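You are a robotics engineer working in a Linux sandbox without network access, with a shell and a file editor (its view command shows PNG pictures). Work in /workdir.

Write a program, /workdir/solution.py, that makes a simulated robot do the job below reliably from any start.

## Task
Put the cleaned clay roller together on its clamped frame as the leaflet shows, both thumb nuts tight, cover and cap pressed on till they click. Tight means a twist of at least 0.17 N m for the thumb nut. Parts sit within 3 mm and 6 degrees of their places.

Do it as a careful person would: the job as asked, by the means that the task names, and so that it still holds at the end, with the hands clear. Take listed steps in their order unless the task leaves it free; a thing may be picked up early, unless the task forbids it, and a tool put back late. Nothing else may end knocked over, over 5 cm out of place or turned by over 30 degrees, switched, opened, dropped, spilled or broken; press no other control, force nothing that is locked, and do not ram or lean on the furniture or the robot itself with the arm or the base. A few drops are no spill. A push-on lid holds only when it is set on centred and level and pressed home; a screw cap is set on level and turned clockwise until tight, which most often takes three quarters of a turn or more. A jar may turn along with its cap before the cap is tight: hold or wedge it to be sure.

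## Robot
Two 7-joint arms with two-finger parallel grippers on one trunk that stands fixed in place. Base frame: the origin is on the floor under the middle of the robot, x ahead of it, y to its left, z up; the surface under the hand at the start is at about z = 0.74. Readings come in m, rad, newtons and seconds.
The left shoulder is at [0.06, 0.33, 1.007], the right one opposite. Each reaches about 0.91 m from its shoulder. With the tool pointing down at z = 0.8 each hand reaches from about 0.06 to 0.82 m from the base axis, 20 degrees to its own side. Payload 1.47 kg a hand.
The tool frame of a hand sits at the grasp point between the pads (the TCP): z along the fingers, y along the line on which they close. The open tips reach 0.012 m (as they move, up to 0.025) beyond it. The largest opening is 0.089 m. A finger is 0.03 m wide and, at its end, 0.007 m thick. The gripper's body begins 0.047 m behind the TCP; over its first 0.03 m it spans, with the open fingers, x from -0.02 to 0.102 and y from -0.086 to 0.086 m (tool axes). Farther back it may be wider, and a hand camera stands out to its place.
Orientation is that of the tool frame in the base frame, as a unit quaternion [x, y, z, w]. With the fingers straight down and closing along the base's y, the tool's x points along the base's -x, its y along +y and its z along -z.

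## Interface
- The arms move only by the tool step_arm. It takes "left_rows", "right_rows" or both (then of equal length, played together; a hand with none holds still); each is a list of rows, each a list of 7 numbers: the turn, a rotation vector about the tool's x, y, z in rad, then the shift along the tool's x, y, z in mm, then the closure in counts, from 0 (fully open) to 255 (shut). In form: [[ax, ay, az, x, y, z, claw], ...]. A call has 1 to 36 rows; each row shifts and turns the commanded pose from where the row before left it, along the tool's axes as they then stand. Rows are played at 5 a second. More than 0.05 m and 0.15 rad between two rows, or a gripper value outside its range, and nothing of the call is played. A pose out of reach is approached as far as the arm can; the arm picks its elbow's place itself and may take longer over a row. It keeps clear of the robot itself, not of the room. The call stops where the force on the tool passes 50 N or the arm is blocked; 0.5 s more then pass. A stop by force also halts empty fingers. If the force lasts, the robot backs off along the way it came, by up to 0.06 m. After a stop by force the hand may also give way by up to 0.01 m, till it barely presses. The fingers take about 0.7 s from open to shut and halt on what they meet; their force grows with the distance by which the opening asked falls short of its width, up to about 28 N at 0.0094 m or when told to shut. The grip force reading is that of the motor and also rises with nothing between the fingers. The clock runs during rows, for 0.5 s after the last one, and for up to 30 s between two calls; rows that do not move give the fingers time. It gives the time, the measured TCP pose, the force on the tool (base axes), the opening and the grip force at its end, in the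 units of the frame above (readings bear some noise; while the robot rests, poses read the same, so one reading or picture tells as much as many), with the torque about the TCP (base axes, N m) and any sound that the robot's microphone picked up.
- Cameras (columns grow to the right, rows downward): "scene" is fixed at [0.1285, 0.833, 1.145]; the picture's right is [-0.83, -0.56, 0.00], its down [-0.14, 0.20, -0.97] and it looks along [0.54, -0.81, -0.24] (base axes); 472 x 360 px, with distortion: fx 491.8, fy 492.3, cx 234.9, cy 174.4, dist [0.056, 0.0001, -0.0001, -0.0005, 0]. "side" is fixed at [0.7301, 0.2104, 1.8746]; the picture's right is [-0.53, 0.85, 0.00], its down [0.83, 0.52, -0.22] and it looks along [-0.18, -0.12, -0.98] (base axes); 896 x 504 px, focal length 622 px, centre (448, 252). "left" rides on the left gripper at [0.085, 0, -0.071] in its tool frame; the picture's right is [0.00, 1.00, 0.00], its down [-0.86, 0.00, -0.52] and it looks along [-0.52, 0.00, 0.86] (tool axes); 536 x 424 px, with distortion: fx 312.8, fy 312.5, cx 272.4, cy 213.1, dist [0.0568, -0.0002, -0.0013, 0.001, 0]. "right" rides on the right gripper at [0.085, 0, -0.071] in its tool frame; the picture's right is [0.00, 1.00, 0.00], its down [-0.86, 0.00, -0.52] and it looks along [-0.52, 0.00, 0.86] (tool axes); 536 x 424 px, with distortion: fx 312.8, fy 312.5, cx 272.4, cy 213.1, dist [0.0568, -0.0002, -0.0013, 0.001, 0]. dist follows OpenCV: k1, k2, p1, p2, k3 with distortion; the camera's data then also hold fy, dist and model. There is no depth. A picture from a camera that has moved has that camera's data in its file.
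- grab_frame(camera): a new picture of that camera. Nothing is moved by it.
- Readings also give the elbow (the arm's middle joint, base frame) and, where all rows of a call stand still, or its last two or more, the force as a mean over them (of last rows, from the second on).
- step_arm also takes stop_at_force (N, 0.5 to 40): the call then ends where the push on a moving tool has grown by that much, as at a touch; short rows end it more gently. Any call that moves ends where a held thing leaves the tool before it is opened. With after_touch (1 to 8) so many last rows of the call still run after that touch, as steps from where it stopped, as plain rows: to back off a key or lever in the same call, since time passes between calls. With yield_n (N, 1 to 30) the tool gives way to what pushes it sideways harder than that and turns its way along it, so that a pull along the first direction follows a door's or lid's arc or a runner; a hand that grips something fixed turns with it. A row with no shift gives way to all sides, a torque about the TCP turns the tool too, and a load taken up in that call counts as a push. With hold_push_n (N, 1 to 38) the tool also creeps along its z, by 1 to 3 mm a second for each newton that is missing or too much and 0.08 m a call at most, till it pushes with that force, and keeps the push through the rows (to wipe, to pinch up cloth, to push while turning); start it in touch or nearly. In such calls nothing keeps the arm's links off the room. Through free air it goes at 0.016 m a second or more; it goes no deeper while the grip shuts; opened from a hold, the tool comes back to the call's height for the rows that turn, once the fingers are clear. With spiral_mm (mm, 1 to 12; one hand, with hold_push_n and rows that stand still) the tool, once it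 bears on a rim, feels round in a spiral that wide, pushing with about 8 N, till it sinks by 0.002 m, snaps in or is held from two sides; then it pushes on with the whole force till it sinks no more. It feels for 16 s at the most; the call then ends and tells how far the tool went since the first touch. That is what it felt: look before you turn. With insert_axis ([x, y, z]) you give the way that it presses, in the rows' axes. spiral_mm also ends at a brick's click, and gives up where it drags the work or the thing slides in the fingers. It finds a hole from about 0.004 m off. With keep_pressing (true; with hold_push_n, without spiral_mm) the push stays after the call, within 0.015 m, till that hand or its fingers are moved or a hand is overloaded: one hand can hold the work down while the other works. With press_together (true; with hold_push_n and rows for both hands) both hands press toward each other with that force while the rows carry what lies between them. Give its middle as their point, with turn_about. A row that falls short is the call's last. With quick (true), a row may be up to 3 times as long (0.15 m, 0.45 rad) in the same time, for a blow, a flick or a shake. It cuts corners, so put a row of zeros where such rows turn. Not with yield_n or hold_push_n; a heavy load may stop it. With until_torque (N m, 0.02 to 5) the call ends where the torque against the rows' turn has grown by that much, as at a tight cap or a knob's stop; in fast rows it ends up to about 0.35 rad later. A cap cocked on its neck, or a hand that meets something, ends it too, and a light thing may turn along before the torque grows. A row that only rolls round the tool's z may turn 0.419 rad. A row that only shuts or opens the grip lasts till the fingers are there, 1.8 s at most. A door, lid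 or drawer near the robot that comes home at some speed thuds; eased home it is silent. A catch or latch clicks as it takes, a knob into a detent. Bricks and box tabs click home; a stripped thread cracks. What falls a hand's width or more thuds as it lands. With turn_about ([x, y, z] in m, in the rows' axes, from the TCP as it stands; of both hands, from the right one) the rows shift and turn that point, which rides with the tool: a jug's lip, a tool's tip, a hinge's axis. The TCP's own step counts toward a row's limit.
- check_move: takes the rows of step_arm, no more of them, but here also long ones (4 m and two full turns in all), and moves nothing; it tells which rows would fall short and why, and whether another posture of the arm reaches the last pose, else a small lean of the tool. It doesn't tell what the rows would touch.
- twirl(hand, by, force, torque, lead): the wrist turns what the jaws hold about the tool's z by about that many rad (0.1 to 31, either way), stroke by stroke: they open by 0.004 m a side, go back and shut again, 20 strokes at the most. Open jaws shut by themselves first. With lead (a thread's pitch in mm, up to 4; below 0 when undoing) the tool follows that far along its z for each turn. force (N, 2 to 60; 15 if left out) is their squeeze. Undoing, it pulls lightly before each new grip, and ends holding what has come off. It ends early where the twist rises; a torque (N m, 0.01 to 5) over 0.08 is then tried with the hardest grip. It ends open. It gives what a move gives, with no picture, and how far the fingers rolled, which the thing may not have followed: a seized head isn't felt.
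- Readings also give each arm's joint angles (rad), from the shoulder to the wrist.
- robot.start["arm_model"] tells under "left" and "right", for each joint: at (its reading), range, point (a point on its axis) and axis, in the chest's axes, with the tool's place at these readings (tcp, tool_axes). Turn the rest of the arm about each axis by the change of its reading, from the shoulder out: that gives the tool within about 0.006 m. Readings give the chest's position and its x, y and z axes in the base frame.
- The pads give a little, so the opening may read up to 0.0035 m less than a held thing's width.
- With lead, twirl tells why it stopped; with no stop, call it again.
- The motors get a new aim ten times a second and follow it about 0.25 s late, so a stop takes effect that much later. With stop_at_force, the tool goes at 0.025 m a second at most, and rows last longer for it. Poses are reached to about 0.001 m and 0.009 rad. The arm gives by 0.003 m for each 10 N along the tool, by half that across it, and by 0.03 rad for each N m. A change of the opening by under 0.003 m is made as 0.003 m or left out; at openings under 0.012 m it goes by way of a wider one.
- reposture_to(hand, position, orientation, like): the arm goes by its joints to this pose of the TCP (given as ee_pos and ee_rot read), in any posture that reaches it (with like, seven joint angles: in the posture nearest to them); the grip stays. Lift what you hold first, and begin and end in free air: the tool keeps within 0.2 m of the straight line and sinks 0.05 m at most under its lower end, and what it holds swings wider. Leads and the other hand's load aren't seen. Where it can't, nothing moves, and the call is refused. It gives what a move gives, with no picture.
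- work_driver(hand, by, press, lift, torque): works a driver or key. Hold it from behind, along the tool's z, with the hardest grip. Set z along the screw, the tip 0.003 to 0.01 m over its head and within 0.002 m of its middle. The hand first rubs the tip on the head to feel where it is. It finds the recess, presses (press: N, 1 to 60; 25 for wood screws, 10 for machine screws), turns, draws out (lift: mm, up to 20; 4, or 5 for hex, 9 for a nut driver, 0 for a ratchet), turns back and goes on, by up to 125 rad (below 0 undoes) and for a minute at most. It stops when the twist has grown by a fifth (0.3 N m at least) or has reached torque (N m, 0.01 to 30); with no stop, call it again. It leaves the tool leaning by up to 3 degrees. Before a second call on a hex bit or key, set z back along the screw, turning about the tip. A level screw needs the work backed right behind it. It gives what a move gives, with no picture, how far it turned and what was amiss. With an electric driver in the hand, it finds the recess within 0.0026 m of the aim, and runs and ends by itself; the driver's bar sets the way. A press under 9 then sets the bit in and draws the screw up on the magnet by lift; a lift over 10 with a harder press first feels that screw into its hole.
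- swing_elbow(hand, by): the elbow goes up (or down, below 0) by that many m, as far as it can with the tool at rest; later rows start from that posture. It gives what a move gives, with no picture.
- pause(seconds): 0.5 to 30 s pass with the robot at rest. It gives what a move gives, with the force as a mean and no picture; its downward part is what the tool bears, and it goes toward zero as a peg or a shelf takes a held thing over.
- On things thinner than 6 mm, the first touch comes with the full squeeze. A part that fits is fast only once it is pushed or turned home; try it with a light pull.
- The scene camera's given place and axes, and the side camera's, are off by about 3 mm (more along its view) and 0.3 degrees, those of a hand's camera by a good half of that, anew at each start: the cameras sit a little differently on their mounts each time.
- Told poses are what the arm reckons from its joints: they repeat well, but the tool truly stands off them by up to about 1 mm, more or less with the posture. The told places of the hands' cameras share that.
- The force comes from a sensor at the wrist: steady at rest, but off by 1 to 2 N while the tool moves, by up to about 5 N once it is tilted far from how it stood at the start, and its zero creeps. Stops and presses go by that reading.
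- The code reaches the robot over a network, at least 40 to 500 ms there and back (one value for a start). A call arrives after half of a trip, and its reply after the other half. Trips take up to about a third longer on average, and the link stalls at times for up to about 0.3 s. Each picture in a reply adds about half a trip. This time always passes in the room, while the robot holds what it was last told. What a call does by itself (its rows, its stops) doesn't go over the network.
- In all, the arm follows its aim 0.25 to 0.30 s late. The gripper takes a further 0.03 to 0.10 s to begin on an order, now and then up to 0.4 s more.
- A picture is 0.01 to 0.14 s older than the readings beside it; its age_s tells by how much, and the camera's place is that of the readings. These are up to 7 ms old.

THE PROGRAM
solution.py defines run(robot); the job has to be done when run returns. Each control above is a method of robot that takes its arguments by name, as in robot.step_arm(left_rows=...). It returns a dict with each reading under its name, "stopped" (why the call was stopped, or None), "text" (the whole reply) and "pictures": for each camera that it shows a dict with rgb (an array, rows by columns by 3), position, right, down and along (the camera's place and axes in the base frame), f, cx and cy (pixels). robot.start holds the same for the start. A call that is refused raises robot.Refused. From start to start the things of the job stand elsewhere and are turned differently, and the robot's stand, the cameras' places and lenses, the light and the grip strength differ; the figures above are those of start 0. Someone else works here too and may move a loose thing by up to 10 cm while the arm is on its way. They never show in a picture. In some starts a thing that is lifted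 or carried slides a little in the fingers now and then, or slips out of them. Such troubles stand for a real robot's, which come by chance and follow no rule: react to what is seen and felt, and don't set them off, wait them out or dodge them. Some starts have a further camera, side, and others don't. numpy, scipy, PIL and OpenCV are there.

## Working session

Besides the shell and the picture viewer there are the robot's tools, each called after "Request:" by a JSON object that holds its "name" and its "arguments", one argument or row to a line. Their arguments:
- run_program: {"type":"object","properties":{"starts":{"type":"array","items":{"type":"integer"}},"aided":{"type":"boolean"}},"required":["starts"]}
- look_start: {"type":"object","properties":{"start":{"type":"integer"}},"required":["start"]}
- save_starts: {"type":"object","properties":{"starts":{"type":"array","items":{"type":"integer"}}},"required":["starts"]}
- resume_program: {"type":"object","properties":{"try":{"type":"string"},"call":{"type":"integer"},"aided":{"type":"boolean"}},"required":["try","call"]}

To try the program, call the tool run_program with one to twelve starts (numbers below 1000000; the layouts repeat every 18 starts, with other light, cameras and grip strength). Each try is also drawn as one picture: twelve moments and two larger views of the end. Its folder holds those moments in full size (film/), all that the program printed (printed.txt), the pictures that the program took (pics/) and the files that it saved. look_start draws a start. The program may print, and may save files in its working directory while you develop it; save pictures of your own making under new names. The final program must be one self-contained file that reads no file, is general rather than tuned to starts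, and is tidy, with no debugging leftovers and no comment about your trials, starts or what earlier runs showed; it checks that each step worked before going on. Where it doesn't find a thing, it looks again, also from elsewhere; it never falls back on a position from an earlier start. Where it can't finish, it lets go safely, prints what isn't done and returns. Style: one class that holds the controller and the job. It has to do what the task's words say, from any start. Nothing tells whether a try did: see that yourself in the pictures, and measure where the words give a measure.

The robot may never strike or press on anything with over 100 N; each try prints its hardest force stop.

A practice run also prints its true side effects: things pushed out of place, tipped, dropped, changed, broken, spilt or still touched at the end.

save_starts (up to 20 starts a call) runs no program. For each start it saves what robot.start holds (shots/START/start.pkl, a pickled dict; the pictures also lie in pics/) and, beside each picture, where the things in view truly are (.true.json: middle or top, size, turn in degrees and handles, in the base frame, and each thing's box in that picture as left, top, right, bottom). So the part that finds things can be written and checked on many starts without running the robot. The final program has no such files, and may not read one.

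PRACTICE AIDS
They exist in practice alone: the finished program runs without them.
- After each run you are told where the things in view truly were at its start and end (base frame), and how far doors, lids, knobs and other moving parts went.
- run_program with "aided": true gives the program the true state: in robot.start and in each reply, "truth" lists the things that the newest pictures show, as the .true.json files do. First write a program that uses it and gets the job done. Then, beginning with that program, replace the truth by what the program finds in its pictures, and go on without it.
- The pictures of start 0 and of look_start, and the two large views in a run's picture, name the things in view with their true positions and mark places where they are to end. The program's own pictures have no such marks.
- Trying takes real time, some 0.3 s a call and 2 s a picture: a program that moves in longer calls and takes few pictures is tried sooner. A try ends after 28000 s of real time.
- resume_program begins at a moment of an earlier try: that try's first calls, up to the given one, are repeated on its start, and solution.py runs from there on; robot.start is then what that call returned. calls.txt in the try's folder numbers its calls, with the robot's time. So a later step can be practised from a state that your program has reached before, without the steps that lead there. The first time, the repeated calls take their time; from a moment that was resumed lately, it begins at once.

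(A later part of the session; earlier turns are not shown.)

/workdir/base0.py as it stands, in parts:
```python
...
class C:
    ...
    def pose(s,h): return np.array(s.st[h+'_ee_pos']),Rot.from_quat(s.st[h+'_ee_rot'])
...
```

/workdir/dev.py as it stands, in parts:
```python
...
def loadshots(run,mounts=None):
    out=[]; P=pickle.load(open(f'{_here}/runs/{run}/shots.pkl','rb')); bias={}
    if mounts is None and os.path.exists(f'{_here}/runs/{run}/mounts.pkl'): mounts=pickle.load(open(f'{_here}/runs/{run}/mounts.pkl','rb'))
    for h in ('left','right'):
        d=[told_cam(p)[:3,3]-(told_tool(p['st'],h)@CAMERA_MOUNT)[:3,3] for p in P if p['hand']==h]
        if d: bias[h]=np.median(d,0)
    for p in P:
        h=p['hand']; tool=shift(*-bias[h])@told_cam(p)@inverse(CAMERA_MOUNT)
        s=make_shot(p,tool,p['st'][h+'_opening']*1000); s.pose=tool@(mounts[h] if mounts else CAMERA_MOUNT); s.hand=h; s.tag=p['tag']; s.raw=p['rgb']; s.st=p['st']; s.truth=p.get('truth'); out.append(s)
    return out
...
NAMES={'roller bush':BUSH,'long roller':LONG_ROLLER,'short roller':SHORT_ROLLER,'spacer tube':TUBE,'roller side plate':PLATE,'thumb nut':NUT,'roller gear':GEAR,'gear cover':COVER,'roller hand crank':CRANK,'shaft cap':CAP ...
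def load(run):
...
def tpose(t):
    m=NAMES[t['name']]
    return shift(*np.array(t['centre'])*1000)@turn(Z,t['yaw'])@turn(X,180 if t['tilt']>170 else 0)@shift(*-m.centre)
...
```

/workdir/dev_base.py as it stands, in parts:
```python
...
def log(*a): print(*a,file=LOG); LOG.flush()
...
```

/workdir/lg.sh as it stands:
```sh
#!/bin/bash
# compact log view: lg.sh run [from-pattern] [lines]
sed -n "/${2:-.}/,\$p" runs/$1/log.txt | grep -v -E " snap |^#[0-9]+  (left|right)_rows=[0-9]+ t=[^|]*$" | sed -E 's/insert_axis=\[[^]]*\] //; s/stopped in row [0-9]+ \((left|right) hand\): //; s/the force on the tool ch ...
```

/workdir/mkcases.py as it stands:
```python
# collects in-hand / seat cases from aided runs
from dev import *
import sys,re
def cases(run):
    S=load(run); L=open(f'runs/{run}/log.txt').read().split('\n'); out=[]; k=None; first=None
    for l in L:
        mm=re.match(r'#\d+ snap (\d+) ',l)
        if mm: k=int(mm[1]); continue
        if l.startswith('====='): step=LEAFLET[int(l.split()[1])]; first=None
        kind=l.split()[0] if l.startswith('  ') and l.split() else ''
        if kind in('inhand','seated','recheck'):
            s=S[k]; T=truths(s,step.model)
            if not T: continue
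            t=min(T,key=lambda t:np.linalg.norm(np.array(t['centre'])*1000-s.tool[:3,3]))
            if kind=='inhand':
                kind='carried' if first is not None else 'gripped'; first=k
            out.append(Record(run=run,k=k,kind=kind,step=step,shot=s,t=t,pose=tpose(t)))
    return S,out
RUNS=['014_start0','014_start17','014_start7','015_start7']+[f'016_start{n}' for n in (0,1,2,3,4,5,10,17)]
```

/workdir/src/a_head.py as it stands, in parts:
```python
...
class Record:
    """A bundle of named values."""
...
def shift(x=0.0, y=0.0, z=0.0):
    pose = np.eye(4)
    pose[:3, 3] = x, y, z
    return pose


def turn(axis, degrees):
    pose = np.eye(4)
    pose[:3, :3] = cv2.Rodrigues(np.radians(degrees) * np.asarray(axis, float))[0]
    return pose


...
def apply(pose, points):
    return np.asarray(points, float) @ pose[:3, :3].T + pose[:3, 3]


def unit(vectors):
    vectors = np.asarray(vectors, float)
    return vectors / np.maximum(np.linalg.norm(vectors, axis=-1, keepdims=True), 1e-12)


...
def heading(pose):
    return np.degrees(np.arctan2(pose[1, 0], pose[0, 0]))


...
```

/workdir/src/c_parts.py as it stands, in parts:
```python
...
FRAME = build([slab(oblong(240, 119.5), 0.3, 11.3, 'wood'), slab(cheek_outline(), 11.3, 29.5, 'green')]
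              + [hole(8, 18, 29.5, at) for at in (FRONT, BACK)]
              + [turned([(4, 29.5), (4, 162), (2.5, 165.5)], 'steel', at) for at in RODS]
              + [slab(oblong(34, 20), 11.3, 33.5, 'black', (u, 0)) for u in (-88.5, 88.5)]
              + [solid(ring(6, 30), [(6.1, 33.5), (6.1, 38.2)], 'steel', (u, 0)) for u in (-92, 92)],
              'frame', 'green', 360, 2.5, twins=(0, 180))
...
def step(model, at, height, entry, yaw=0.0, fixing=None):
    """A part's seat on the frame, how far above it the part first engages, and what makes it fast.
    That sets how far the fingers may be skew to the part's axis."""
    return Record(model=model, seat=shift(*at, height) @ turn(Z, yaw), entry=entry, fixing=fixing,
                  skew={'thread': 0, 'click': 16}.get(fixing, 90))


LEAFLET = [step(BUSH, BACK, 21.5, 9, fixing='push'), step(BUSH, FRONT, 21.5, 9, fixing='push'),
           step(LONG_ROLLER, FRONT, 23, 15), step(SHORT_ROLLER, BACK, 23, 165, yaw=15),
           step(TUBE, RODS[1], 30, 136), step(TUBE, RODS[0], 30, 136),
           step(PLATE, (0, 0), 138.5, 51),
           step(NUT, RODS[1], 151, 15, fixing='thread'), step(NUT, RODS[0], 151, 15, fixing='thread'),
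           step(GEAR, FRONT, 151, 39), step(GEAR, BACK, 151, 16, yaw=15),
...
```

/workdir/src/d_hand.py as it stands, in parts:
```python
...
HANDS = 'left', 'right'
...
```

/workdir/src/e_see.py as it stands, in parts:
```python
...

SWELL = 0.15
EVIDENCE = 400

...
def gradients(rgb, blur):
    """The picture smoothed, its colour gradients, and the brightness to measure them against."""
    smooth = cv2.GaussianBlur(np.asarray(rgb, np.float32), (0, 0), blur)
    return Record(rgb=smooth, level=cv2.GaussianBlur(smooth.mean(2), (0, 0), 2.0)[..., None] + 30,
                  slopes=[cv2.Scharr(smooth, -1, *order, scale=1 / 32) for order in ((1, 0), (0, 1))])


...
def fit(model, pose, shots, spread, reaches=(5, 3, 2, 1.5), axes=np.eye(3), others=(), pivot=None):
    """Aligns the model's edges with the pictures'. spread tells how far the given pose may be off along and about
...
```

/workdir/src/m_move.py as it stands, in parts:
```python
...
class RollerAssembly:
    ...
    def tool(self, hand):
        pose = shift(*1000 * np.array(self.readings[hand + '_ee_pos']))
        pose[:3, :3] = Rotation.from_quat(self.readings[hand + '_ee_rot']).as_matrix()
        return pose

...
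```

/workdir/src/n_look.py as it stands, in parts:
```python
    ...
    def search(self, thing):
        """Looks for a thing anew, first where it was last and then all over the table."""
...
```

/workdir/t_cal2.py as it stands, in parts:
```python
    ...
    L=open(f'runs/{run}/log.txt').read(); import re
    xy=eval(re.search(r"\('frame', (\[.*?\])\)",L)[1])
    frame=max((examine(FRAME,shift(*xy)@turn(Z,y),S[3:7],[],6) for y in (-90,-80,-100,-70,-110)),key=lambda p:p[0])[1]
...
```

```bash
cd /workdir && free -g | head -2; cat /sys/fs/cgroup/memory.max 2>/dev/null; cat >> mkcases.py <<'E'
def light(c):
    s=c.shot; s2=Record(**{k:v for k,v in vars(s).items() if k not in('rgb','level','slopes')}); d=dict(vars(c)); d['shot']=s2; d['step']=LEAFLET.index(c.step); return {**d,'shot':vars(s2)}
def heavy(d):
    c=Record(**d); c.step=LEAFLET[c.step]; c.shot=Record(**d['shot'],**vars(gradients(d['shot']['raw'],0.7))); return c
def all_cases(runs=RUNS):
    for r in runs:
        f=f'runs/{r}/cases.pkl'
        if not os.path.exists(f): pickle.dump([light(c) for c in cases(r)[1]],open(f,'wb'))
        for d in pickle.load(open(f,'rb')): yield heavy(d)
E
cat > t_fit.py <<'E'
from mkcases import *
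import dev
np.set_printoptions(precision=2,suppress=True,linewidth=200)
V=eval(sys.argv[1]); RR={v:{} for v in V}
for n,c in enumerate(all_cases()):
    if c.t['tilt']>3 or c.kind=='recheck': continue
    for sw,ev in V:
        dev.SWELL,dev.EVIDENCE=sw,ev; R=RR[sw,ev]
        rng=np.random.default_rng(n)
        m=c.step.model; across=c.shot.tool[:3,1]; level=unit(np.cross(across,Z)); axes=np.c_[level,across,np.cross(level,across)]
        others=[(NAMES[t['name']],tpose(t)) for t in c.shot.truth if t['name'] in NAMES and t!=c.t and t['tilt']<5 and np.linalg.norm(np.array(t['centre'])*1000-c.pose[:3,3])<150]
        P,su=fit(m,shift(*rng.normal(0,.5,3))@c.pose,[c.shot],(1,.5,2,.3,1.2,3*bool(m.symmetry)) if c.kind!='seated' else (1,1,1.5,1,1,3*bool(m.symmetry)),axes=axes,others=others)
        R.setdefault((m.name),[]).append([*(apply(P,m.centre)-apply(c.pose,m.centre))@axes*(1,1,np.sign(axes[2,2])),su])
for v,R in RR.items():
    print('swell, evidence',v)
    for k,v in R.items(): v=np.array(v); print(f'   {k:14}',len(v),'mean',v.mean(0),'sd',v.std(0)[:3],'max',np.abs(v).max(0)[:3],f'minsup {v[:,3].min():.2f}')
E
OMP_NUM_THREADS=1 python3 t_fit.py "[(0,400),(.15,400),(.4,400),(.2,100),(.3,30)]"
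```

```text
               total        used        free      shared  buff/cache   available
Mem:               3           0           3           0           0           3
swell, evidence (0, 400)
   bush           51 mean [-0.02 -0.11 -0.12  0.64] sd [0.94 0.56 1.03] max [2.63 1.63 3.19] minsup 0.40
   long roller    21 mean [ 0.75 -0.02 -1.19  0.68] sd [0.85 0.43 0.89] max [1.83 1.47 3.22] minsup 0.53
   short roller   21 mean [ 0.53 -0.06 -0.96  0.68] sd [0.86 0.56 1.16] max [2.28 1.15 3.13] minsup 0.42
   spacer tube    30 mean [ 0.25 -0.29 -0.69  0.78] sd [0.37 0.39 0.64] max [1.08 1.02 1.76] minsup 0.69
   side plate     17 mean [ 0.11 -0.07  0.14  0.63] sd [0.37 0.44 0.48] max [1.04 0.81 0.95] minsup 0.30
   thumb nut      32 mean [-0.27 -0.13 -0.09  0.77] sd [0.33 0.35 0.52] max [0.93 1.12 1.69] minsup 0.64
   gear           30 mean [ 0.19 -0.16 -0.32  0.51] sd [0.64 0.42 0.69] max [1.72 1.31 1.88] minsup 0.35
   cover          14 mean [ 0.56 -0.4  -0.6   0.66] sd [0.74 0.31 0.59] max [1.71 0.9  1.44] minsup 0.57
   crank          12 mean [ 0.19 -0.06 -0.08  0.53] sd [0.76 0.42 0.78] max [1.85 0.74 1.8 ] minsup 0.30
   cap            11 mean [ 0.79 -0.03 -0.84  0.72] sd [1.01 0.3  0.82] max [2.48 0.57 2.69] minsup 0.58
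swell, evidence (0.15, 400)
   bush           51 mean [-0.55 -0.14  0.54  0.67] sd [0.82 0.56 1.  ] max [2.14 1.67 3.82] minsup 0.40
   long roller    21 mean [ 0.28 -0.02 -0.62  0.68] sd [0.65 0.43 0.71] max [1.46 1.48 2.28] minsup 0.53
   short roller   21 mean [ 0.23 -0.05 -0.74  0.68] sd [0.65 0.56 0.98] max [1.54 1.15 3.72] minsup 0.48
   spacer tube    30 mean [ 0.04 -0.28 -0.26  0.78] sd [0.35 0.39 0.82] max [0.91 1.02 2.15] minsup 0.71
   side plate     17 mean [-0.05 -0.05  0.53  0.67] sd [0.32 0.41 0.44] max [0.81 0.82 1.29] minsup 0.34
   thumb nut      32 mean [-0.54 -0.13  0.19  0.77] sd [0.34 0.35 0.65] max [1.38 1.15 1.82] minsup 0.64
   gear           30 mean [ 0.1  -0.17 -0.26  0.53] sd [0.51 0.39 0.53] max [1.55 1.31 1.47] minsup 0.35
   cover          14 mean [ 0.44 -0.4  -0.64  0.67] sd [0.6  0.31 0.68] max [1.32 0.92 2.03] minsup 0.57
   crank          12 mean [0.11 0.01 0.08 0.54] sd [0.67 0.42 0.71] max [1.3  0.69 1.49] minsup 0.30
   cap            11 mean [ 0.4  -0.03 -0.38  0.72] sd [0.64 0.31 0.5 ] max [1.4  0.57 1.49] minsup 0.58
swell, evidence (0.4, 400)
   bush           51 mean [-0.68 -0.15  0.67  0.67] sd [0.83 0.57 1.01] max [2.23 1.67 3.94] minsup 0.40
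   long roller    21 mean [ 0.17 -0.02 -0.48  0.68] sd [0.66 0.43 0.76] max [1.47 1.48 2.11] minsup 0.53
   short roller   21 mean [ 0.08 -0.05 -0.67  0.68] sd [0.59 0.56 1.25] max [1.58 1.15 4.76] minsup 0.46
   spacer tube    30 mean [-0.09 -0.28 -0.07  0.78] sd [0.48 0.39 1.01] max [1.56 1.02 2.89] minsup 0.73
   side plate     17 mean [ 0.04 -0.05  0.49  0.68] sd [0.36 0.42 0.54] max [0.76 0.82 1.37] minsup 0.37
   thumb nut      32 mean [-0.59 -0.13  0.25  0.78] sd [0.36 0.35 0.71] max [1.47 1.15 2.13] minsup 0.64
   gear           30 mean [-0.03 -0.16 -0.04  0.53] sd [0.53 0.39 0.6 ] max [1.43 1.31 1.79] minsup 0.34
   cover          14 mean [ 0.43 -0.39 -0.68  0.67] sd [0.62 0.31 0.71] max [1.63 0.92 2.35] minsup 0.57
   crank          12 mean [0.06 0.03 0.18 0.54] sd [0.59 0.42 0.65] max [0.84 0.69 1.5 ] minsup 0.29
   cap            11 mean [ 0.19 -0.03 -0.15  0.73] sd [0.51 0.31 0.48] max [0.9  0.57 0.93] minsup 0.57
swell, evidence (0.2, 100)
   bush           51 mean [-0.18 -0.13 -0.04  0.65] sd [0.53 0.51 0.67] max [1.43 1.52 1.72] minsup 0.39
   long roller    21 mean [ 0.13 -0.01 -0.34  0.67] sd [0.52 0.42 0.67] max [1.13 1.39 2.01] minsup 0.50
   short roller   21 mean [ 0.11 -0.09 -0.2   0.65] sd [0.35 0.49 0.47] max [0.71 1.04 1.16] minsup 0.32
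   spacer tube    30 mean [-0.06 -0.27 -0.21  0.78] sd [0.34 0.39 0.54] max [0.87 1.01 1.45] minsup 0.69
   side plate     17 mean [-0.   -0.07  0.42  0.65] sd [0.33 0.42 0.49] max [0.88 0.8  1.15] minsup 0.34
   thumb nut      32 mean [-0.27 -0.12 -0.1   0.76] sd [0.28 0.34 0.48] max [0.8  1.09 1.24] minsup 0.56
   gear           30 mean [-0.03 -0.14 -0.07  0.51] sd [0.42 0.37 0.55] max [1.01 1.27 1.81] minsup 0.33
   cover          14 mean [ 0.24 -0.35 -0.41  0.65] sd [0.56 0.32 0.58] max [1.26 0.91 1.25] minsup 0.38
   crank          12 mean [0.04 0.07 0.19 0.52] sd [0.59 0.38 0.61] max [1.16 0.8  1.21] minsup 0.26
   cap            11 mean [ 0.3  -0.05 -0.27  0.72] sd [0.51 0.29 0.46] max [1.12 0.49 1.17] minsup 0.57
swell, evidence (0.3, 30)
   bush           51 mean [-0.07 -0.11 -0.23  0.61] sd [0.44 0.43 0.6 ] max [1.27 1.41 1.72] minsup 0.33
   long roller    21 mean [ 0.08  0.   -0.23  0.64] sd [0.45 0.36 0.67] max [1.   0.92 1.83] minsup 0.40
   short roller   21 mean [ 0.03 -0.12 -0.08  0.57] sd [0.29 0.44 0.57] max [0.65 0.95 1.27] minsup 0.11
   spacer tube    30 mean [-0.1  -0.21 -0.12  0.75] sd [0.39 0.35 0.54] max [0.95 0.96 1.43] minsup 0.38
   side plate     17 mean [ 0.03 -0.1   0.24  0.62] sd [0.34 0.45 0.5 ] max [0.92 0.92 1.03] minsup 0.27
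   thumb nut      32 mean [-0.17 -0.06 -0.21  0.74] sd [0.33 0.32 0.49] max [0.74 0.83 1.38] minsup 0.39
   gear           30 mean [-0.08 -0.05  0.09  0.47] sd [0.46 0.4  0.55] max [1.21 1.11 1.86] minsup 0.29
   cover          14 mean [ 0.12 -0.18 -0.3   0.61] sd [0.54 0.5  0.59] max [1.03 1.05 1.06] minsup 0.33
   crank          12 mean [0.03 0.06 0.19 0.48] sd [0.51 0.52 0.39] max [1.21 1.43 0.87] minsup 0.21
   cap            11 mean [ 0.2  -0.09 -0.16  0.69] sd [0.45 0.21 0.43] max [0.87 0.42 0.9 ] minsup 0.53
```

```bash
cd /workdir && sed -i 's/^SWELL = 0.15/SWELL = 0.2/; s/^EVIDENCE = 400/EVIDENCE = 100/' src/e_see.py && head -c 600 frames.json; echo; cat t_stock.py; cat > t_fr.py <<'E'
from mkcases import *
np.set_printoptions(precision=1,suppress=True,linewidth=200)
for run in sys.argv[1:]:
    S=loadshots(run,pickle.load(open(f'runs/{run}/mounts.pkl','rb')))[:10]
    L=open(f'runs/{run}/log.txt').read(); xy=eval(re.search(r"\('frame', (\[.*?\])\)",L)[1])
    F={h:fit(FRAME,shift(*xy)@turn(Z,-90),[s for s in S if s.hand==h],(3,3,1,.1,.1,.5),(9,5,3,2,1.5))[0] for h in HANDS}
    print(run,*[f'{F[h][:3,3]} {heading(F[h]):.2f}' for h in HANDS]); out=[]
    for c in all_cases([run]):
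        if c.kind!='carried': continue
        s=c.shot; f0=F[s.hand]
        if np.hypot(*(c.pose-f0@c.step.seat)[:2,3])>20: continue
        others=[(NAMES[t['name']],tpose(t)) for t in s.truth if t['name'] in NAMES and t['tilt']<5]
        P,su=fit(FRAME,f0,[s],(1,1,.3,.1,.1,.15),others=others)
        m=c.step.model; across=s.tool[:3,1]; level=unit(np.cross(across,Z)); axes=np.c_[level,across,np.cross(level,across)]
        Q,_=fit(m,c.pose,[s],(2,1,.1,.3,1.2,3*bool(m.symmetry)),axes=axes)
        out.append(f'{LEAFLET.index(c.step)}{s.hand[0]} {su:.2f} {((P-f0)@c.step.seat)[:2,3]} part {apply(Q,m.centre)[:2]-apply(c.pose,m.centre)[:2]}')
    print('   '+'\n   '.join(' | '.join(out[i:i+4]) for i in range(0,len(out),4)))
E
OMP_NUM_THREADS=1 python3 t_fr.py 016_start{1,17,5,4,10}
```

```text
{"0": [[0.0012039596906628883, 0.9999880634269005, 0.004735344209310553, 595.2408101396317], [-0.9999963223475744, 0.0012154503900462666, -0.002424452861036632, 42.71510391300768], [-0.002430179497344024, -0.004732407850843843, 0.999985849171649, 739.6508733622056], [0.0, 0.0, 0.0, 1.0]], "1": [[0.0078029444507218965, 0.9999663775972069, -0.0025214545443703867, 595.887516049194], [-0.9999693149962832, 0.007804670456420167, 0.000675414636282677, 104.5487863014032], [0.000695071049009377, 0.0025161069506402026, 0.9999965930352211, 740.1556514460113], [0.0, 0.0, 0.0, 1.0]], "2": [[0.0025081353467
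from surveys import *
import sys,time
def stock(L,cache=True):
    S,T=survey(L)
    job=RollerAssembly(Record(start=pickle.load(open(f'/workdir/shots/{L}/start.pkl','rb'))))
    for h in HANDS: job.tune_camera(h,[s for s in S if s.hand==h])
    job.take_stock(S)
    pickle.dump(dict(things=[(t.model.name,t.pose,t.state) for t in job.things],clutter=job.clutter,bare=job.bare,greys=job.greys,mounts=job.mounts),open(f'/workdir/runs/{SURV[L]}/stock.pkl','wb'))
    return job,S,T
def cached(L,shots=False):
    job=RollerAssembly(Record(start=pickle.load(open(f'/workdir/shots/{L}/start.pkl','rb'))))
    d=pickle.load(open(f'/workdir/runs/{SURV[L]}/stock.pkl','rb')); job.things.append(Record(model=SHEET))
    for t,(n,p,st) in zip(job.things,d.pop('things')): t.pose,t.state=p,st
    vars(job).update(d); job.frames=dict.fromkeys(HANDS,job.frame.pose)
    if not shots: return job
    S,T=survey(L); return job,[job.develop(s.hand,s) for s in S],T
if __name__=='__main__':
  for L in map(int,sys.argv[1:]):
    t0=time.time(); job,S,T=stock(L); dt=time.time()-t0
    items=[(NAMES[t['name']],true_pose(t)) for t in T if t['name'] in NAMES]; out=[]
    for t in job.things:
        m=t.model
        if t.state=='lost': out.append(m.name+':LOST'); continue
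        if m is SHEET: out.append(f'leaf {(t.pose[:2,3]-job.frame.pose[:2,3]).round()} {heading(t.pose):.0f}')
        if m in (SHEET,FRAME): continue
        d,P=min([(np.linalg.norm(apply(t.pose,m.centre)-apply(P,m.centre)),P) for mm,P in items if mm is m],key=lambda x:x[0])
        a=abs(wrapped(heading(P)-heading(t.pose),m.symmetry)) if m.symmetry else 0
        sc=examine(m,t.pose,S,job.others(t),0)[0]
        out.append(f'{m.name.split()[0 if "roller" in m.name else -1][:5]}{sc*100:.0f}'+(f'(d{d:.0f})' if d>3 else '')+(f'(a{a:.0f})' if a>4 else '')+(f'(t{lean(t.pose):.0f})' if lean(t.pose)>3 else ''))
    print(L,*out,len(job.clutter)//3,round(dt),flush=True)
016_start1 [593.   92.6 739.3] -90.17 [594.1  93.3 739.1] -89.95
   0l 0.45 [1.2 0.9] part [-0.9  0.8] | 0l 0.42 [0.9 1. ] part [0.1 1.1] | 0l 0.63 [1.3 1.7] part [-0.2 -0.1] | 1l 0.58 [0.6 1.4] part [-0.2 -0.1]
   1r 0.43 [1.3 0.7] part [ 1. -0.] | 2l 0.54 [0.3 0.6] part [-0.8 -0.4] | 3l 0.57 [0.2 1.8] part [-0.1 -0.1]
016_start17 [644.9  94.4 739.9] -89.96 [644.5  93.9 739.2] -90.01
   0l 0.64 [-0.3  0.1] part [-0.1  1.2] | 1r 0.44 [1.  0.1] part [-0.2  0.7] | 2l 0.63 [-0.3  0.3] part [-0.   0.6] | 3l 0.66 [-0.3  0.9] part [-0.2  0.8]
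   4l 0.66 [-0.1  0. ] part [-0.  0.] | 5l 0.62 [-0.4  0.5] part [-0.   0.7] | 6r 0.00 [0. 0.] part [-0.1  0.2] | 7l 0.47 [-0.1  0.2] part [0.6 1. ]
   8l 0.68 [-0.8  0.5] part [-0.1  1.6] | 9r 0.56 [-0.2  0.6] part [ 0.6 -0. ] | 10l 0.56 [-0.6  0.2] part [-0.1  0.9] | 11l 0.48 [-0.5  0.2] part [0.7 0.9]
   12r 0.62 [0.6 1.2] part [-0.6  1. ] | 12r 0.00 [0. 0.] part [-0.5  0.3] | 12r 0.58 [-0.2  1. ] part [ 0.3 -0.6] | 13l 0.59 [-0.4 -0.1] part [-0.   0.1]
016_start5 [545.4  -6.4 739.7] -90.00 [545.   -5.6 740.2] -89.82
   0l 0.60 [-0.4  0.2] part [-0.2  0.6] | 1l 0.62 [-0.5  0.4] part [-1.2  0. ] | 2l 0.62 [-0.2  0.2] part [0.1 0.2] | 3r 0.71 [ 0.6 -0.5] part [0.1 0.9]
   4l 0.66 [-0.1 -0.1] part [-0.  -0.5] | 5l 0.68 [-0.2  0.7] part [ 0.4 -0.4] | 6r 0.66 [0.7 1.3] part [-0.1  1.3] | 7l 0.62 [-0.9  0.2] part [0.2 0.6]
   8l 0.70 [-0.7  0.7] part [-0.4  0.2] | 9l 0.63 [-0.5  0.8] part [ 0.2 -0.3] | 10r 0.58 [-0.   0.7] part [-0.3  0.3] | 11r 0.61 [0.7 0.8] part [0.4 1.4]
   12r 0.69 [-0.2  1.6] part [-0.3  0.1]
016_start4 [595.3  43.5 739.5] -89.93 [595.2  44.6 740.2] -89.94
   0l 0.66 [-0.3  0.2] part [-0.2 -0.4] | 1l 0.61 [-0.5  0.3] part [0.2 0.4] | 2l 0.65 [-0.1  0.3] part [-0.1  0. ] | 3l 0.69 [0.  0.6] part [0.2 0.4]
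   4l 0.64 [-0.3  0. ] part [-0.1  0.1] | 5l 0.68 [0.  0.5] part [0.6 0.4] | 6r 0.81 [ 0.1 -0.5] part [0.4 0.1] | 7l 0.66 [-0.3  0.4] part [-0.1  0.1]
   8l 0.70 [-0.2  1. ] part [0.2 1.2] | 9r 0.65 [ 0.4 -0.9] part [ 0.3 -0.1] | 10r 0.55 [ 0.1 -0.9] part [ 0.  -0.1] | 11l 0.56 [-0.4  0.6] part [-0.5  0.1]
   12r 0.66 [ 0.3 -0.7] part [-0.2 -0.1] | 13l 0.61 [-0.3  0.6] part [0.3 0.1]
016_start10 [645.1  43.9 740. ] -90.00 [644.2  44.5 739.7] -89.97
   0r 0.58 [ 0.5 -0.5] part [-0.1  0.4] | 1l 0.57 [ 0.5 -0. ] part [0.  0.2] | 2l 0.59 [ 0.5 -0.3] part [1.1 0.6] | 3l 0.73 [0.7 0.2] part [1.  0.1]
   4l 0.71 [0.6 0. ] part [ 1.  -0.6] | 5l 0.66 [0.1 0.2] part [0.2 0.3] | 6r 0.70 [-0.1  0.3] part [-0.4  0.3] | 7l 0.67 [ 0.1 -0.1] part [-0.3  0. ]
   8l 0.73 [0.1 0.2] part [0.2 0.2] | 9r 0.56 [ 0.7 -0.1] part [ 0.6 -0.1] | 10r 0.63 [ 0.6 -0.3] part [0.2 0.4]
```

```bash
cd /workdir && cat runs/01[3-6]*/log.txt | grep -o "| .*" | sed -E 's/[-0-9.]+/N/g; s/(left|right)/H/g' | sort | uniq -c | sort -rn | cut -c1-260 | head -30; ./lg.sh 016_start4 "===== 10" 200 | grep -v -E "examine|fit " | head -60
```

```text
    100 | stopped in row N (H hand): the force on the tool changed by as much as was asked; the commanded pose now lies on the row's line, as far along as the tool got
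     35 | H hand out of reach, approached as far as the arm can: row N
     24 | the H tool went since the first touch: [N, N, N] stopped in row N (H hand): it sank and bears again, or is held from two sides; the commanded pose is now the measured one
     22 | fingers rolled: N strokes: N
     12 | fingers rolled: N strokes: N stopped: the twist at the wrist rose to the torque asked for
     10 | the H tool went since the first touch: [N, N, N]
      6 | heard: snap
      3 | stopped in row N (H hand): the held thing H the tool; the commanded pose is now the measured one
      2 | heard: thud
      1 | heard: thud, thud, thud
      1 | heard: thud, thud stopped in row N (H hand): the held thing H the tool; the commanded pose is now the measured one
      1 | heard: thud, thud
      1 | heard: thud stopped in row N (H hand): the held thing H the tool; the commanded pose is now the measured one
      1 | heard: snap stopped in row N (H hand): the force on the tool changed by as much as was asked; the commanded pose now lies on the row's line, as far along as the tool got
===== 10 gear loose t 942.6
 plan right 0.9 final w 18 tilt [0, 0] yaw [-55, 0] 0s
 recheck ERR [ 0.98 0.32 -0.03] yaw 0.1 lean 0.3 true tilt 0 foot 0
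#303 r8 saf=7 t=952.4 [442.6 -93.2 798.4] F [-0.3, -0.7, -0.6] w 27.6
 recheck ERR [ 0.62 0.62 -0.03] yaw -0.2 lean 0.4 true tilt 0 foot 0
#309 r10 saf=7.0 t=962.4 [441.6 -92.7 773.8] F [-0.5, -0.3, -0.3] w 27.6
 lower left 0.2
 inhand ERR [-0.39 0.22 0.16] yaw 0.1 lean 0.4 true tilt 0 foot 0
 inhand ERR [-0.06 -0.07 -0.1 ] yaw 0.1 lean 0.6 true tilt 0 foot 190
#321 r11 saf=7.0 t=983.5 [614.6 -7. 924.6] F [-0.7, -0.5, -0.1] w 17.9 | TOUCH
 lower left 4.2
 seated True [ 0.26 -0.83 0.11] [ 50.56 13.52 151.2 ] yaw -165.3 lean 0.1 ERR [ 1.02 -0.01 -0.05] yaw -0.1 lean 0.3 true tilt 0 foot 151
===== 11 cover loose t 987.4
 plan left 0.3 final w 37 tilt [0, 0] yaw [-40, 0] 0s
 recheck ERR [ 0.4 -0.25 0.34] yaw 0.2 lean 0.2 true tilt 0 foot 0
#331 r8 saf=7 t=1004.5 [422.4 41.4 796.7] F [-0.4, 0.4, 0.3] w 46.5
 recheck ERR [ 0.21 -0.34 0.19] yaw 0.2 lean 0.4 true tilt 0 foot 0
#334 r10 saf=7.0 t=1012.6 [422.2 41.2 771.9] F [-0.4, 0.4, 0.4] w 46.5
 lower left 0.0
 inhand ERR [-0.06 0.95 -0.5 ] yaw -0.6 lean 0.9 true tilt 0 foot 0
 inhand ERR [-0.11 0.19 -0.58] yaw 0.6 lean 0.6 true tilt 1 foot 212
#345 r18 saf=7.0 t=1033.2 [596.3 -7.2 923.6] F [-0.5, 0.4, 1.4] w 37.3 | TOUCH
 lower left 5.4
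#346 r10 hold_push_n=16 t=1036.1 [596.7 -7.4 923.1] F [-6.5, 4.8, 15.5] w 37.3
#347 r10 hold_push_n=24 t=1038.9 [596.3 -7. 921.8] F [-10.4, 8.0, 23.8] w 37.3 | heard: snap
 seated True [-0.23 0.84 0.74] [ 50.27 0.8 150.94] yaw -0.1 lean 2.2 ERR [-0.09 0.3 0.13] yaw 0.0 lean 2.0 true tilt 0 foot 151
===== 12 crank loose t 1044.8
 plan right 1.1 final w 17.8 tilt [0, 0] yaw [43, 0] 0s
 recheck ERR [ 0.65 -0.32 0.39] yaw -0.2 lean 0.1 true tilt 0 foot 0
#358 r8 saf=7 t=1061.2 [ 536. -273.5 809.8] F [-0.6, 0.0, -1.1] w 28.1
 recheck ERR [ 0.89 -0.32 0.36] yaw -0.2 lean 0.2 true tilt 0 foot 0
#361 r10 saf=7.0 t=1066.1 [ 535.9 -273.9 785.9] F [-0.3, -0.5, -0.8] w 28.1
 lower left 0.4
 inhand ERR [0.5 0.09 0.56] yaw -0.8 lean 0.3 true tilt 0 foot 0
 inhand ERR [-0.21 -0.06 0.06] yaw -0.6 lean 0.5 true tilt 0 foot 211
#375 r11 saf=7.0 t=1089.8 [584.4 -61.2 957.4] F [-1.9, -1.4, 3.6] w 17.9
 lower left 3.4
 seated True [-0.47 0.25 0.89] [ 50.2 -11.68 173.11] yaw 0.1 lean 3.3 ERR [ 0.07 0.34 -0.14] yaw -0.8 lean 3.4 true tilt 3 foot 169
===== 13 cap loose t 1094.0
 plan left 1.2 final w 18 tilt [0, 0] yaw [-120, 0] 2s
 recheck ERR [-0.29 0.7 0.35] yaw 0.0 lean 0.2 true tilt 0 foot 0
#386 r8 saf=7 t=1116.7 [430.7 135. 794.6] F [-0.4, 0.6, 0.3] w 27.1
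 recheck ERR [-0.39 0.34 0.24] yaw 0.0 lean 0.3 true tilt 0 foot 0
#392 r10 saf=7.0 t=1126.4 [431.5 134.7 770.5] F [-0.4, 0.7, 0.2] w 27.1
 lower left 0.8
 inhand ERR [-0.03 1.2 -0.3 ] yaw 0.0 lean 0.9 true tilt 0 foot 0
 inhand ERR [-0.64 0.08 -1.17] yaw 0.0 lean 0.7 true tilt 1 foot 211
#403 r9 saf=7.0 t=1147.3 [583.8 -7.1 953.4] F [-0.7, 1.0, 0.9] w 17.7 | TOUCH
 lower left 6.1
#404 r10 hold_push_n=16 t=1150.1 [583.7 -7.4 951.4] F [-6.4, 4.4, 15.7] w 17.7 | heard: snap
 seated True [-0.88 -1.15 2.6 ] [ 50.56 -10.65 182.83] yaw -149.9 lean 1.3 ERR [ 1.77 -0.01 1.16] yaw 0.0 lean 1.1 true tilt 0 foot 181
```

```bash
cd /workdir && wc -l src/*.py && cat src/a_head.py src/b_solid.py src/c_parts.py
```

```text
   96 src/a_head.py
  108 src/b_solid.py
   95 src/c_parts.py
  172 src/d_hand.py
  212 src/e_see.py
  304 src/f_find.py
  182 src/m_move.py
  121 src/n_look.py
   77 src/o_plan.py
  198 src/p_handle.py
   59 src/q_job.py
 1624 total
"""Assembles the clay roller on its clamped frame, in the order of the leaflet.

The hand cameras find each part by fitting a model of its edges to their pictures.
Grasps and paths are planned against these models and the arms' reach, and every
part is set in by feel and checked before the next one is fetched.

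Lengths are in mm, angles in degrees unless named otherwise, poses are 4 x 4 matrices.
"""
import contextlib
import functools
import itertools

import cv2
import numpy as np
from scipy.optimize import least_squares
from scipy.spatial.transform import Rotation

X, Y, Z = np.eye(3)


class Record:
    """A bundle of named values."""

    def __init__(self, **values):
        vars(self).update(values)


# ---------------------------------------------------------------- poses

def shift(x=0.0, y=0.0, z=0.0):
    pose = np.eye(4)
    pose[:3, 3] = x, y, z
    return pose


def turn(axis, degrees):
    pose = np.eye(4)
    pose[:3, :3] = cv2.Rodrigues(np.radians(degrees) * np.asarray(axis, float))[0]
    return pose


def inverse(pose):
    result = np.eye(4)
    result[:3, :3] = pose[:3, :3].T
    result[:3, 3] = -pose[:3, :3].T @ pose[:3, 3]
    return result


def apply(pose, points):
    return np.asarray(points, float) @ pose[:3, :3].T + pose[:3, 3]


def unit(vectors):
    vectors = np.asarray(vectors, float)
    return vectors / np.maximum(np.linalg.norm(vectors, axis=-1, keepdims=True), 1e-12)


def nudged(pose, twist, centre):
    """The pose turned about centre by twist[3:] (degrees) and shifted by twist[:3]."""
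    return shift(*(centre + twist[:3])) @ turn(twist[3:], 1) @ shift(*-centre) @ pose


def spin_between(a, b):
    """Rotation vector (rad, in the axes of a) that turns pose a into pose b."""
    return Rotation.from_matrix(a[:3, :3].T @ b[:3, :3]).as_rotvec()


def angle_between(a, b):
    return np.degrees(np.linalg.norm(spin_between(a, b)))


def distance(a, b):
    return np.linalg.norm(a[:3, 3] - b[:3, 3])


def blend(a, b, share):
    pose = a @ turn(spin_between(a, b), np.degrees(share))
    pose[:3, 3] = a[:3, 3] + share * (b[:3, 3] - a[:3, 3])
    return pose


def heading(pose):
    return np.degrees(np.arctan2(pose[1, 0], pose[0, 0]))


def lean(pose):
    return np.degrees(np.arccos(np.clip(pose[2, 2], -1, 1)))


def wrapped(degrees, period=360):
    return (degrees + period / 2) % period - period / 2


def downward(yaw=0.0, pitch=0.0):
    """Tool axes with the fingers down, then pitched away from the camera and turned by yaw."""
    return turn(Z, yaw) @ turn(Y, 180 - pitch)


# ---------------------------------------------------------------- solid models

def ring(corners, start=0.0):
    angles = np.radians(start) + np.arange(corners) * 2 * np.pi / corners
    return np.c_[np.cos(angles), np.sin(angles)]


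def oblong(length, width, radius=0.0):
    """Outline of a rectangle with rounded corners."""
    arc = ring(24)[:7 if radius else 1] * radius
    points = []
    for quarter, (sx, sy) in enumerate(((1, 1), (-1, 1), (-1, -1), (1, -1))):
        centre = sx * (length / 2 - radius), sy * (width / 2 - radius)
        points += list(arc @ turn(Z, 90 * quarter)[:2, :2].T + centre)
    return np.array(points)


def solid(outline, profile, colour=None, at=(0, 0)):
    """An outline stacked along z by a profile of (scale, z); without a colour it is a hole."""
    outline = np.asarray(outline, float)
    dense = np.concatenate([np.linspace(a, b, 40, endpoint=False)
                            for a, b in zip(outline, np.roll(outline, -1, 0))])
    angles = np.linspace(-np.pi, np.pi, 1441)
    radii = np.interp(angles, np.arctan2(dense[:, 1], dense[:, 0]), np.hypot(*dense.T),
                      period=2 * np.pi)
    return Record(outline=outline, profile=np.array(profile, float), colour=colour,
                  at=np.array(at, float), radii=radii)


def turned(profile, colour=None, at=(0, 0)):
    return solid(ring(40), profile, colour, at)


def slab(outline, bottom, top, colour=None, at=(0, 0)):
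    return solid(outline, [(1, bottom), (1, top)], colour, at)


def within(body, points):
    scale, height = body.profile.T
    result = (points[:, 2] > height[0]) & (points[:, 2] < height[-1])
    x, y = (points[result, :2] - body.at).T
    rim = body.radii[np.rint((np.arctan2(y, x) + np.pi) * 720 / np.pi).astype(int)]
    result[result] = np.hypot(x, y) < rim * np.interp(points[result, 2], height, scale)
    return result


def inside(solids, points):
    flat = points.reshape(-1, 3)
    filled = np.zeros(len(flat), bool)
    for body in solids:
        if body.colour:
            filled |= within(body, flat)
    for body in solids:
        if not body.colour:
            filled[filled] = ~within(body, flat[filled])
    return filled.reshape(points.shape[:-1])


def edges_of(body, spacing):
    """Rows of (point, direction, normal on one side, normal on the other) along all edges."""
    rings = np.array([np.c_[body.outline * scale + body.at, np.full(len(body.outline), z)]
                      for scale, z in body.profile])
    along = np.roll(rings, -1, 1) - rings
    rise = np.diff(rings + along / 2, axis=0)
    faces = unit(np.cross(along[:-1] + along[1:], rise)) * (1 if body.colour else -1)
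    caps = np.tile(Z, (1, len(body.outline), 1))
    stacked = np.concatenate([-caps, faces, caps])
    level = np.stack([rings, along, stacked[:-1], stacked[1:]], -2).reshape(-1, 4, 3)
    upright = np.stack([rings[:-1], np.diff(rings, axis=0), np.roll(faces, 1, 1), faces], -2)
    lines = np.concatenate([level, upright.reshape(-1, 4, 3)])
    lengths = np.linalg.norm(lines[:, 1], axis=1)
    counts = np.ceil(lengths / spacing).astype(int)
    rows = np.repeat(lines, counts, axis=0)
    rows[:, 0] += rows[:, 1] * np.concatenate([(np.arange(n) + 0.5) / n for n in counts if n])[:, None]
    rows[:, 1] = unit(rows[:, 1])
    return rows


def thinned(points, spacing):
    return points[np.unique(np.floor(points / spacing), axis=0, return_index=True)[1]]


def build(solids, name, colour, symmetry, spacing=1.5, twins=(0,), stances=((0, 0),), bands=()):
    """A model: its edges, and a skin of surface points with their normals and colours. It repeats
    every symmetry degrees (0 if it is round), and looks much the same at the headings in twins."""
    edges = np.concatenate([edges_of(body, spacing) for body in solids])
    outward = unit(edges[:, 2] + edges[:, 3])
    edges = edges[~inside(solids, edges[:, 0] + 0.3 * outward)
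                  & inside(solids, edges[:, 0] - 0.3 * outward)]
    low, high = edges[:, 0].min(0), edges[:, 0].max(0)
    axes = [np.linspace(a + 0.4, b - 0.4, int((b - a) / spacing) + 2) for a, b in zip(low, high)]
    grid = np.stack(np.meshgrid(*axes, indexing='ij'), -1).reshape(-1, 3)
    grid = grid[inside(solids, grid)]
    around = np.concatenate([np.eye(3), -np.eye(3)])
    bare = ~inside(solids, grid[:, None] + spacing * around)
    skin, normals = grid[bare.any(1)], unit(bare[bare.any(1)] @ around)
    colours = np.empty(len(skin), object)
    for body in solids:
        if body.colour:
            colours[within(body, skin)] = body.colour
    sharp = np.sum(edges[:, 2] * edges[:, 3], 1) < 0.85
    cloud = thinned(np.concatenate([edges[:, 0], skin]), spacing)
    return Record(solids=solids, name=name, colour=colour, symmetry=symmetry, twins=twins, stances=stances,
                  bands=bands, edges=edges, sharp=sharp, skin=skin, normals=normals, colours=colours,
                  cloud=cloud, coarse=thinned(cloud, 6), low=low, high=high,
                  centre=(low + high) / 2, radius=np.linalg.norm(high - low) / 2)


# ---------------------------------------------------------------- the parts

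TABLE = 740.0
FRONT, BACK = (51.1, -12.5), (51.1, 12.5)
RODS = (-58.2, -13.0), (-4.1, 13.0)
SQUARE = oblong(1, 1)


def cheek_outline():
    wide, narrow = oblong(152, 65.7, 7), oblong(152, 53.6, 7)
    taper = np.array([(28.6, 32.85), (15.8, 26.8)])
    return np.concatenate([wide[:7], taper, narrow[7:21], taper[::-1] * (1, -1), wide[21:]])


def teeth_outline():
    tooth = np.array([(9.7, -1.5), (14.3, -0.6), (14.3, 0.6), (9.7, 1.5)])
    return np.concatenate([tooth @ turn(Z, 30 * k)[:2, :2].T for k in range(12)])


def hole(radius, bottom, top, at=(0, 0)):
    return turned([(radius, bottom), (radius, top)], None, at)


def band(width, bottom, top, spins=None, at=(0, 0)):
    """A stretch of a part that the pads can hold; spins lists the headings, if not all will do."""
    return Record(width=width, bottom=bottom, top=top, spins=spins, at=at)


def roller(name, length):
    return build([turned([(3.5, 0), (5, 2), (5, 15), (11, 15), (11, 114), (5, 114), (5, 125)], 'steel'),
                  solid(SQUARE, [(7, 125), (7, length - 4), (3.6, length)], 'steel')],
                 name, 'steel', 90, 2.0, stances=[LYING], bands=[band(22, 96, 114), band(22, 60, 96)])


# A stance is a tilt and the heading of the side that the part is tipped onto.
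UPRIGHT, LYING, INVERTED = (0, 0), (90, 0), (180, 0)

FRAME = build([slab(oblong(240, 119.5), 0.3, 11.3, 'wood'), slab(cheek_outline(), 11.3, 29.5, 'green')]
              + [hole(8, 18, 29.5, at) for at in (FRONT, BACK)]
              + [turned([(4, 29.5), (4, 162), (2.5, 165.5)], 'steel', at) for at in RODS]
              + [slab(oblong(34, 20), 11.3, 33.5, 'black', (u, 0)) for u in (-88.5, 88.5)]
              + [solid(ring(6, 30), [(6.1, 33.5), (6.1, 38.2)], 'steel', (u, 0)) for u in (-92, 92)],
              'frame', 'green', 360, 2.5, twins=(0, 180))
BOARD = build([slab(oblong(195, 159.4), 0.3, 20.3, 'wood')], 'parts board', 'wood', 180, 3.5)
SHEET = build([slab(oblong(422, 304), -2, 0, 'paper', (0, 152))], 'leaflet', 'paper', 360, 5.0)
BUSH = build([turned([(7.1, 0), (7.1, 9.4), (9.55, 9.4), (9.55, 17)], 'brass'), hole(5.8, 0, 17)],
             'bush', 'brass', 0, stances=[UPRIGHT, INVERTED, (75, 0), LYING],
             bands=[band(19, 9.4, 17), band(14.2, 0, 9.4)])
LONG_ROLLER, SHORT_ROLLER = roller('long roller', 167), roller('short roller', 144)
TUBE = build([turned([(7.8, 0), (7.8, 108.6)], 'black'), hole(4.5, 0, 108.6)], 'spacer tube', 'black', 0, 2.0,
             stances=[UPRIGHT, LYING], bands=[band(15.6, 87, 108.6)])
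PLATE = build([slab(cheek_outline(), 0.4, 11.2, 'green')]
              + [hole(5.7, 0.4, 11.2, at) for at in (FRONT, BACK)] + [hole(4.6, 0.4, 11.2, at) for at in RODS],
              'side plate', 'green', 360, 2.0, twins=(0, 180),
              bands=[band(width, 0, 12, (0, 180), (u, 0)) for width, u in ((54, -3), (54, -40), (66, 48))])
NUT = build([turned([(7.7, 0), (7.7, 5.2), (12.1, 5.2), (12.1, 16)], 'brass'), hole(4.9, 0, 16)],
            'thumb nut', 'brass', 0, stances=[UPRIGHT, INVERTED, LYING, (50, 0)], bands=[band(24.5, 5.2, 16)])
GEAR = build([slab(teeth_outline(), 0, 6.3, 'ivory'), turned([(9, 6.3), (9, 15.8)], 'ivory'),
              slab(7.7 * SQUARE, 0, 15.8)], 'gear', 'ivory', 90, twins=(0, 30, 60),
             stances=[UPRIGHT, INVERTED, (119, 0)], bands=[band(18, 7, 16), band(28.4, 0, 6.3)])
COVER = build([slab(oblong(37, 62, 5), 0, 20.6, 'pink'), slab(oblong(33, 58, 3), 0, 18.4),
               hole(5.8, 18.3, 20.6, (0, -12.6))], 'cover', 'pink', 360, twins=(0, 180),
              stances=[UPRIGHT, INVERTED, (90, 90), (90, 270), LYING, (90, 180)],
              bands=[band(37, 7, 21, (90, 270)), band(62, 7, 21, (0, 180))])
CRANK = build([turned([(9.55, 0), (9.55, 9)], 'steel'), slab(oblong(63, 10), 0, 4.8, 'steel', (31.5, 0)),
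               turned([(7.9, 4.8), (8.9, 7.5), (8.9, 38.5), (6, 42.8)], 'brown', (54, 0)), slab(8.2 * SQUARE, 0, 9)],
              'crank', 'brown', 360, stances=[UPRIGHT, LYING, (90, 180)],
              bands=[band(19, 0, 9, (0, 180)), band(17.8, 12, 38, at=(54, 0))])
CAP = build([turned([(8.9, 0), (8.9, 13.7), (6, 16.8)], 'black'), hole(5.5, 0, 14)],
            'cap', 'black', 0, stances=[UPRIGHT, INVERTED, LYING], bands=[band(18, 2, 14)])

# Where parts stand on the parts board, in its axes or in those turned by a half turn.
SLOTS = {LONG_ROLLER: [(64.7, 50, 6)], SHORT_ROLLER: [(-2.2, 50, 6)], TUBE: [(-69.6, 50, 21), (-69.6, -50, 21)],
         BUSH: [(64.7, -50, 10.9), (-2.2, -50, 10.9)]}


def step(model, at, height, entry, yaw=0.0, fixing=None):
    """A part's seat on the frame, how far above it the part first engages, and what makes it fast.
    That sets how far the fingers may be skew to the part's axis."""
    return Record(model=model, seat=shift(*at, height) @ turn(Z, yaw), entry=entry, fixing=fixing,
                  skew={'thread': 0, 'click': 16}.get(fixing, 90))


LEAFLET = [step(BUSH, BACK, 21.5, 9, fixing='push'), step(BUSH, FRONT, 21.5, 9, fixing='push'),
           step(LONG_ROLLER, FRONT, 23, 15), step(SHORT_ROLLER, BACK, 23, 165, yaw=15),
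           step(TUBE, RODS[1], 30, 136), step(TUBE, RODS[0], 30, 136),
           step(PLATE, (0, 0), 138.5, 51),
           step(NUT, RODS[1], 151, 15, fixing='thread'), step(NUT, RODS[0], 151, 15, fixing='thread'),
           step(GEAR, FRONT, 151, 39), step(GEAR, BACK, 151, 16, yaw=15),
           step(COVER, (FRONT[0], 0), 151, 39, fixing='click'),
           step(CRANK, FRONT, 172, 18),
           step(CAP, FRONT, 181, 9, fixing='click')]
UNSCREWED = 8.0  # how far above its seat a thumb nut meets the thread
```

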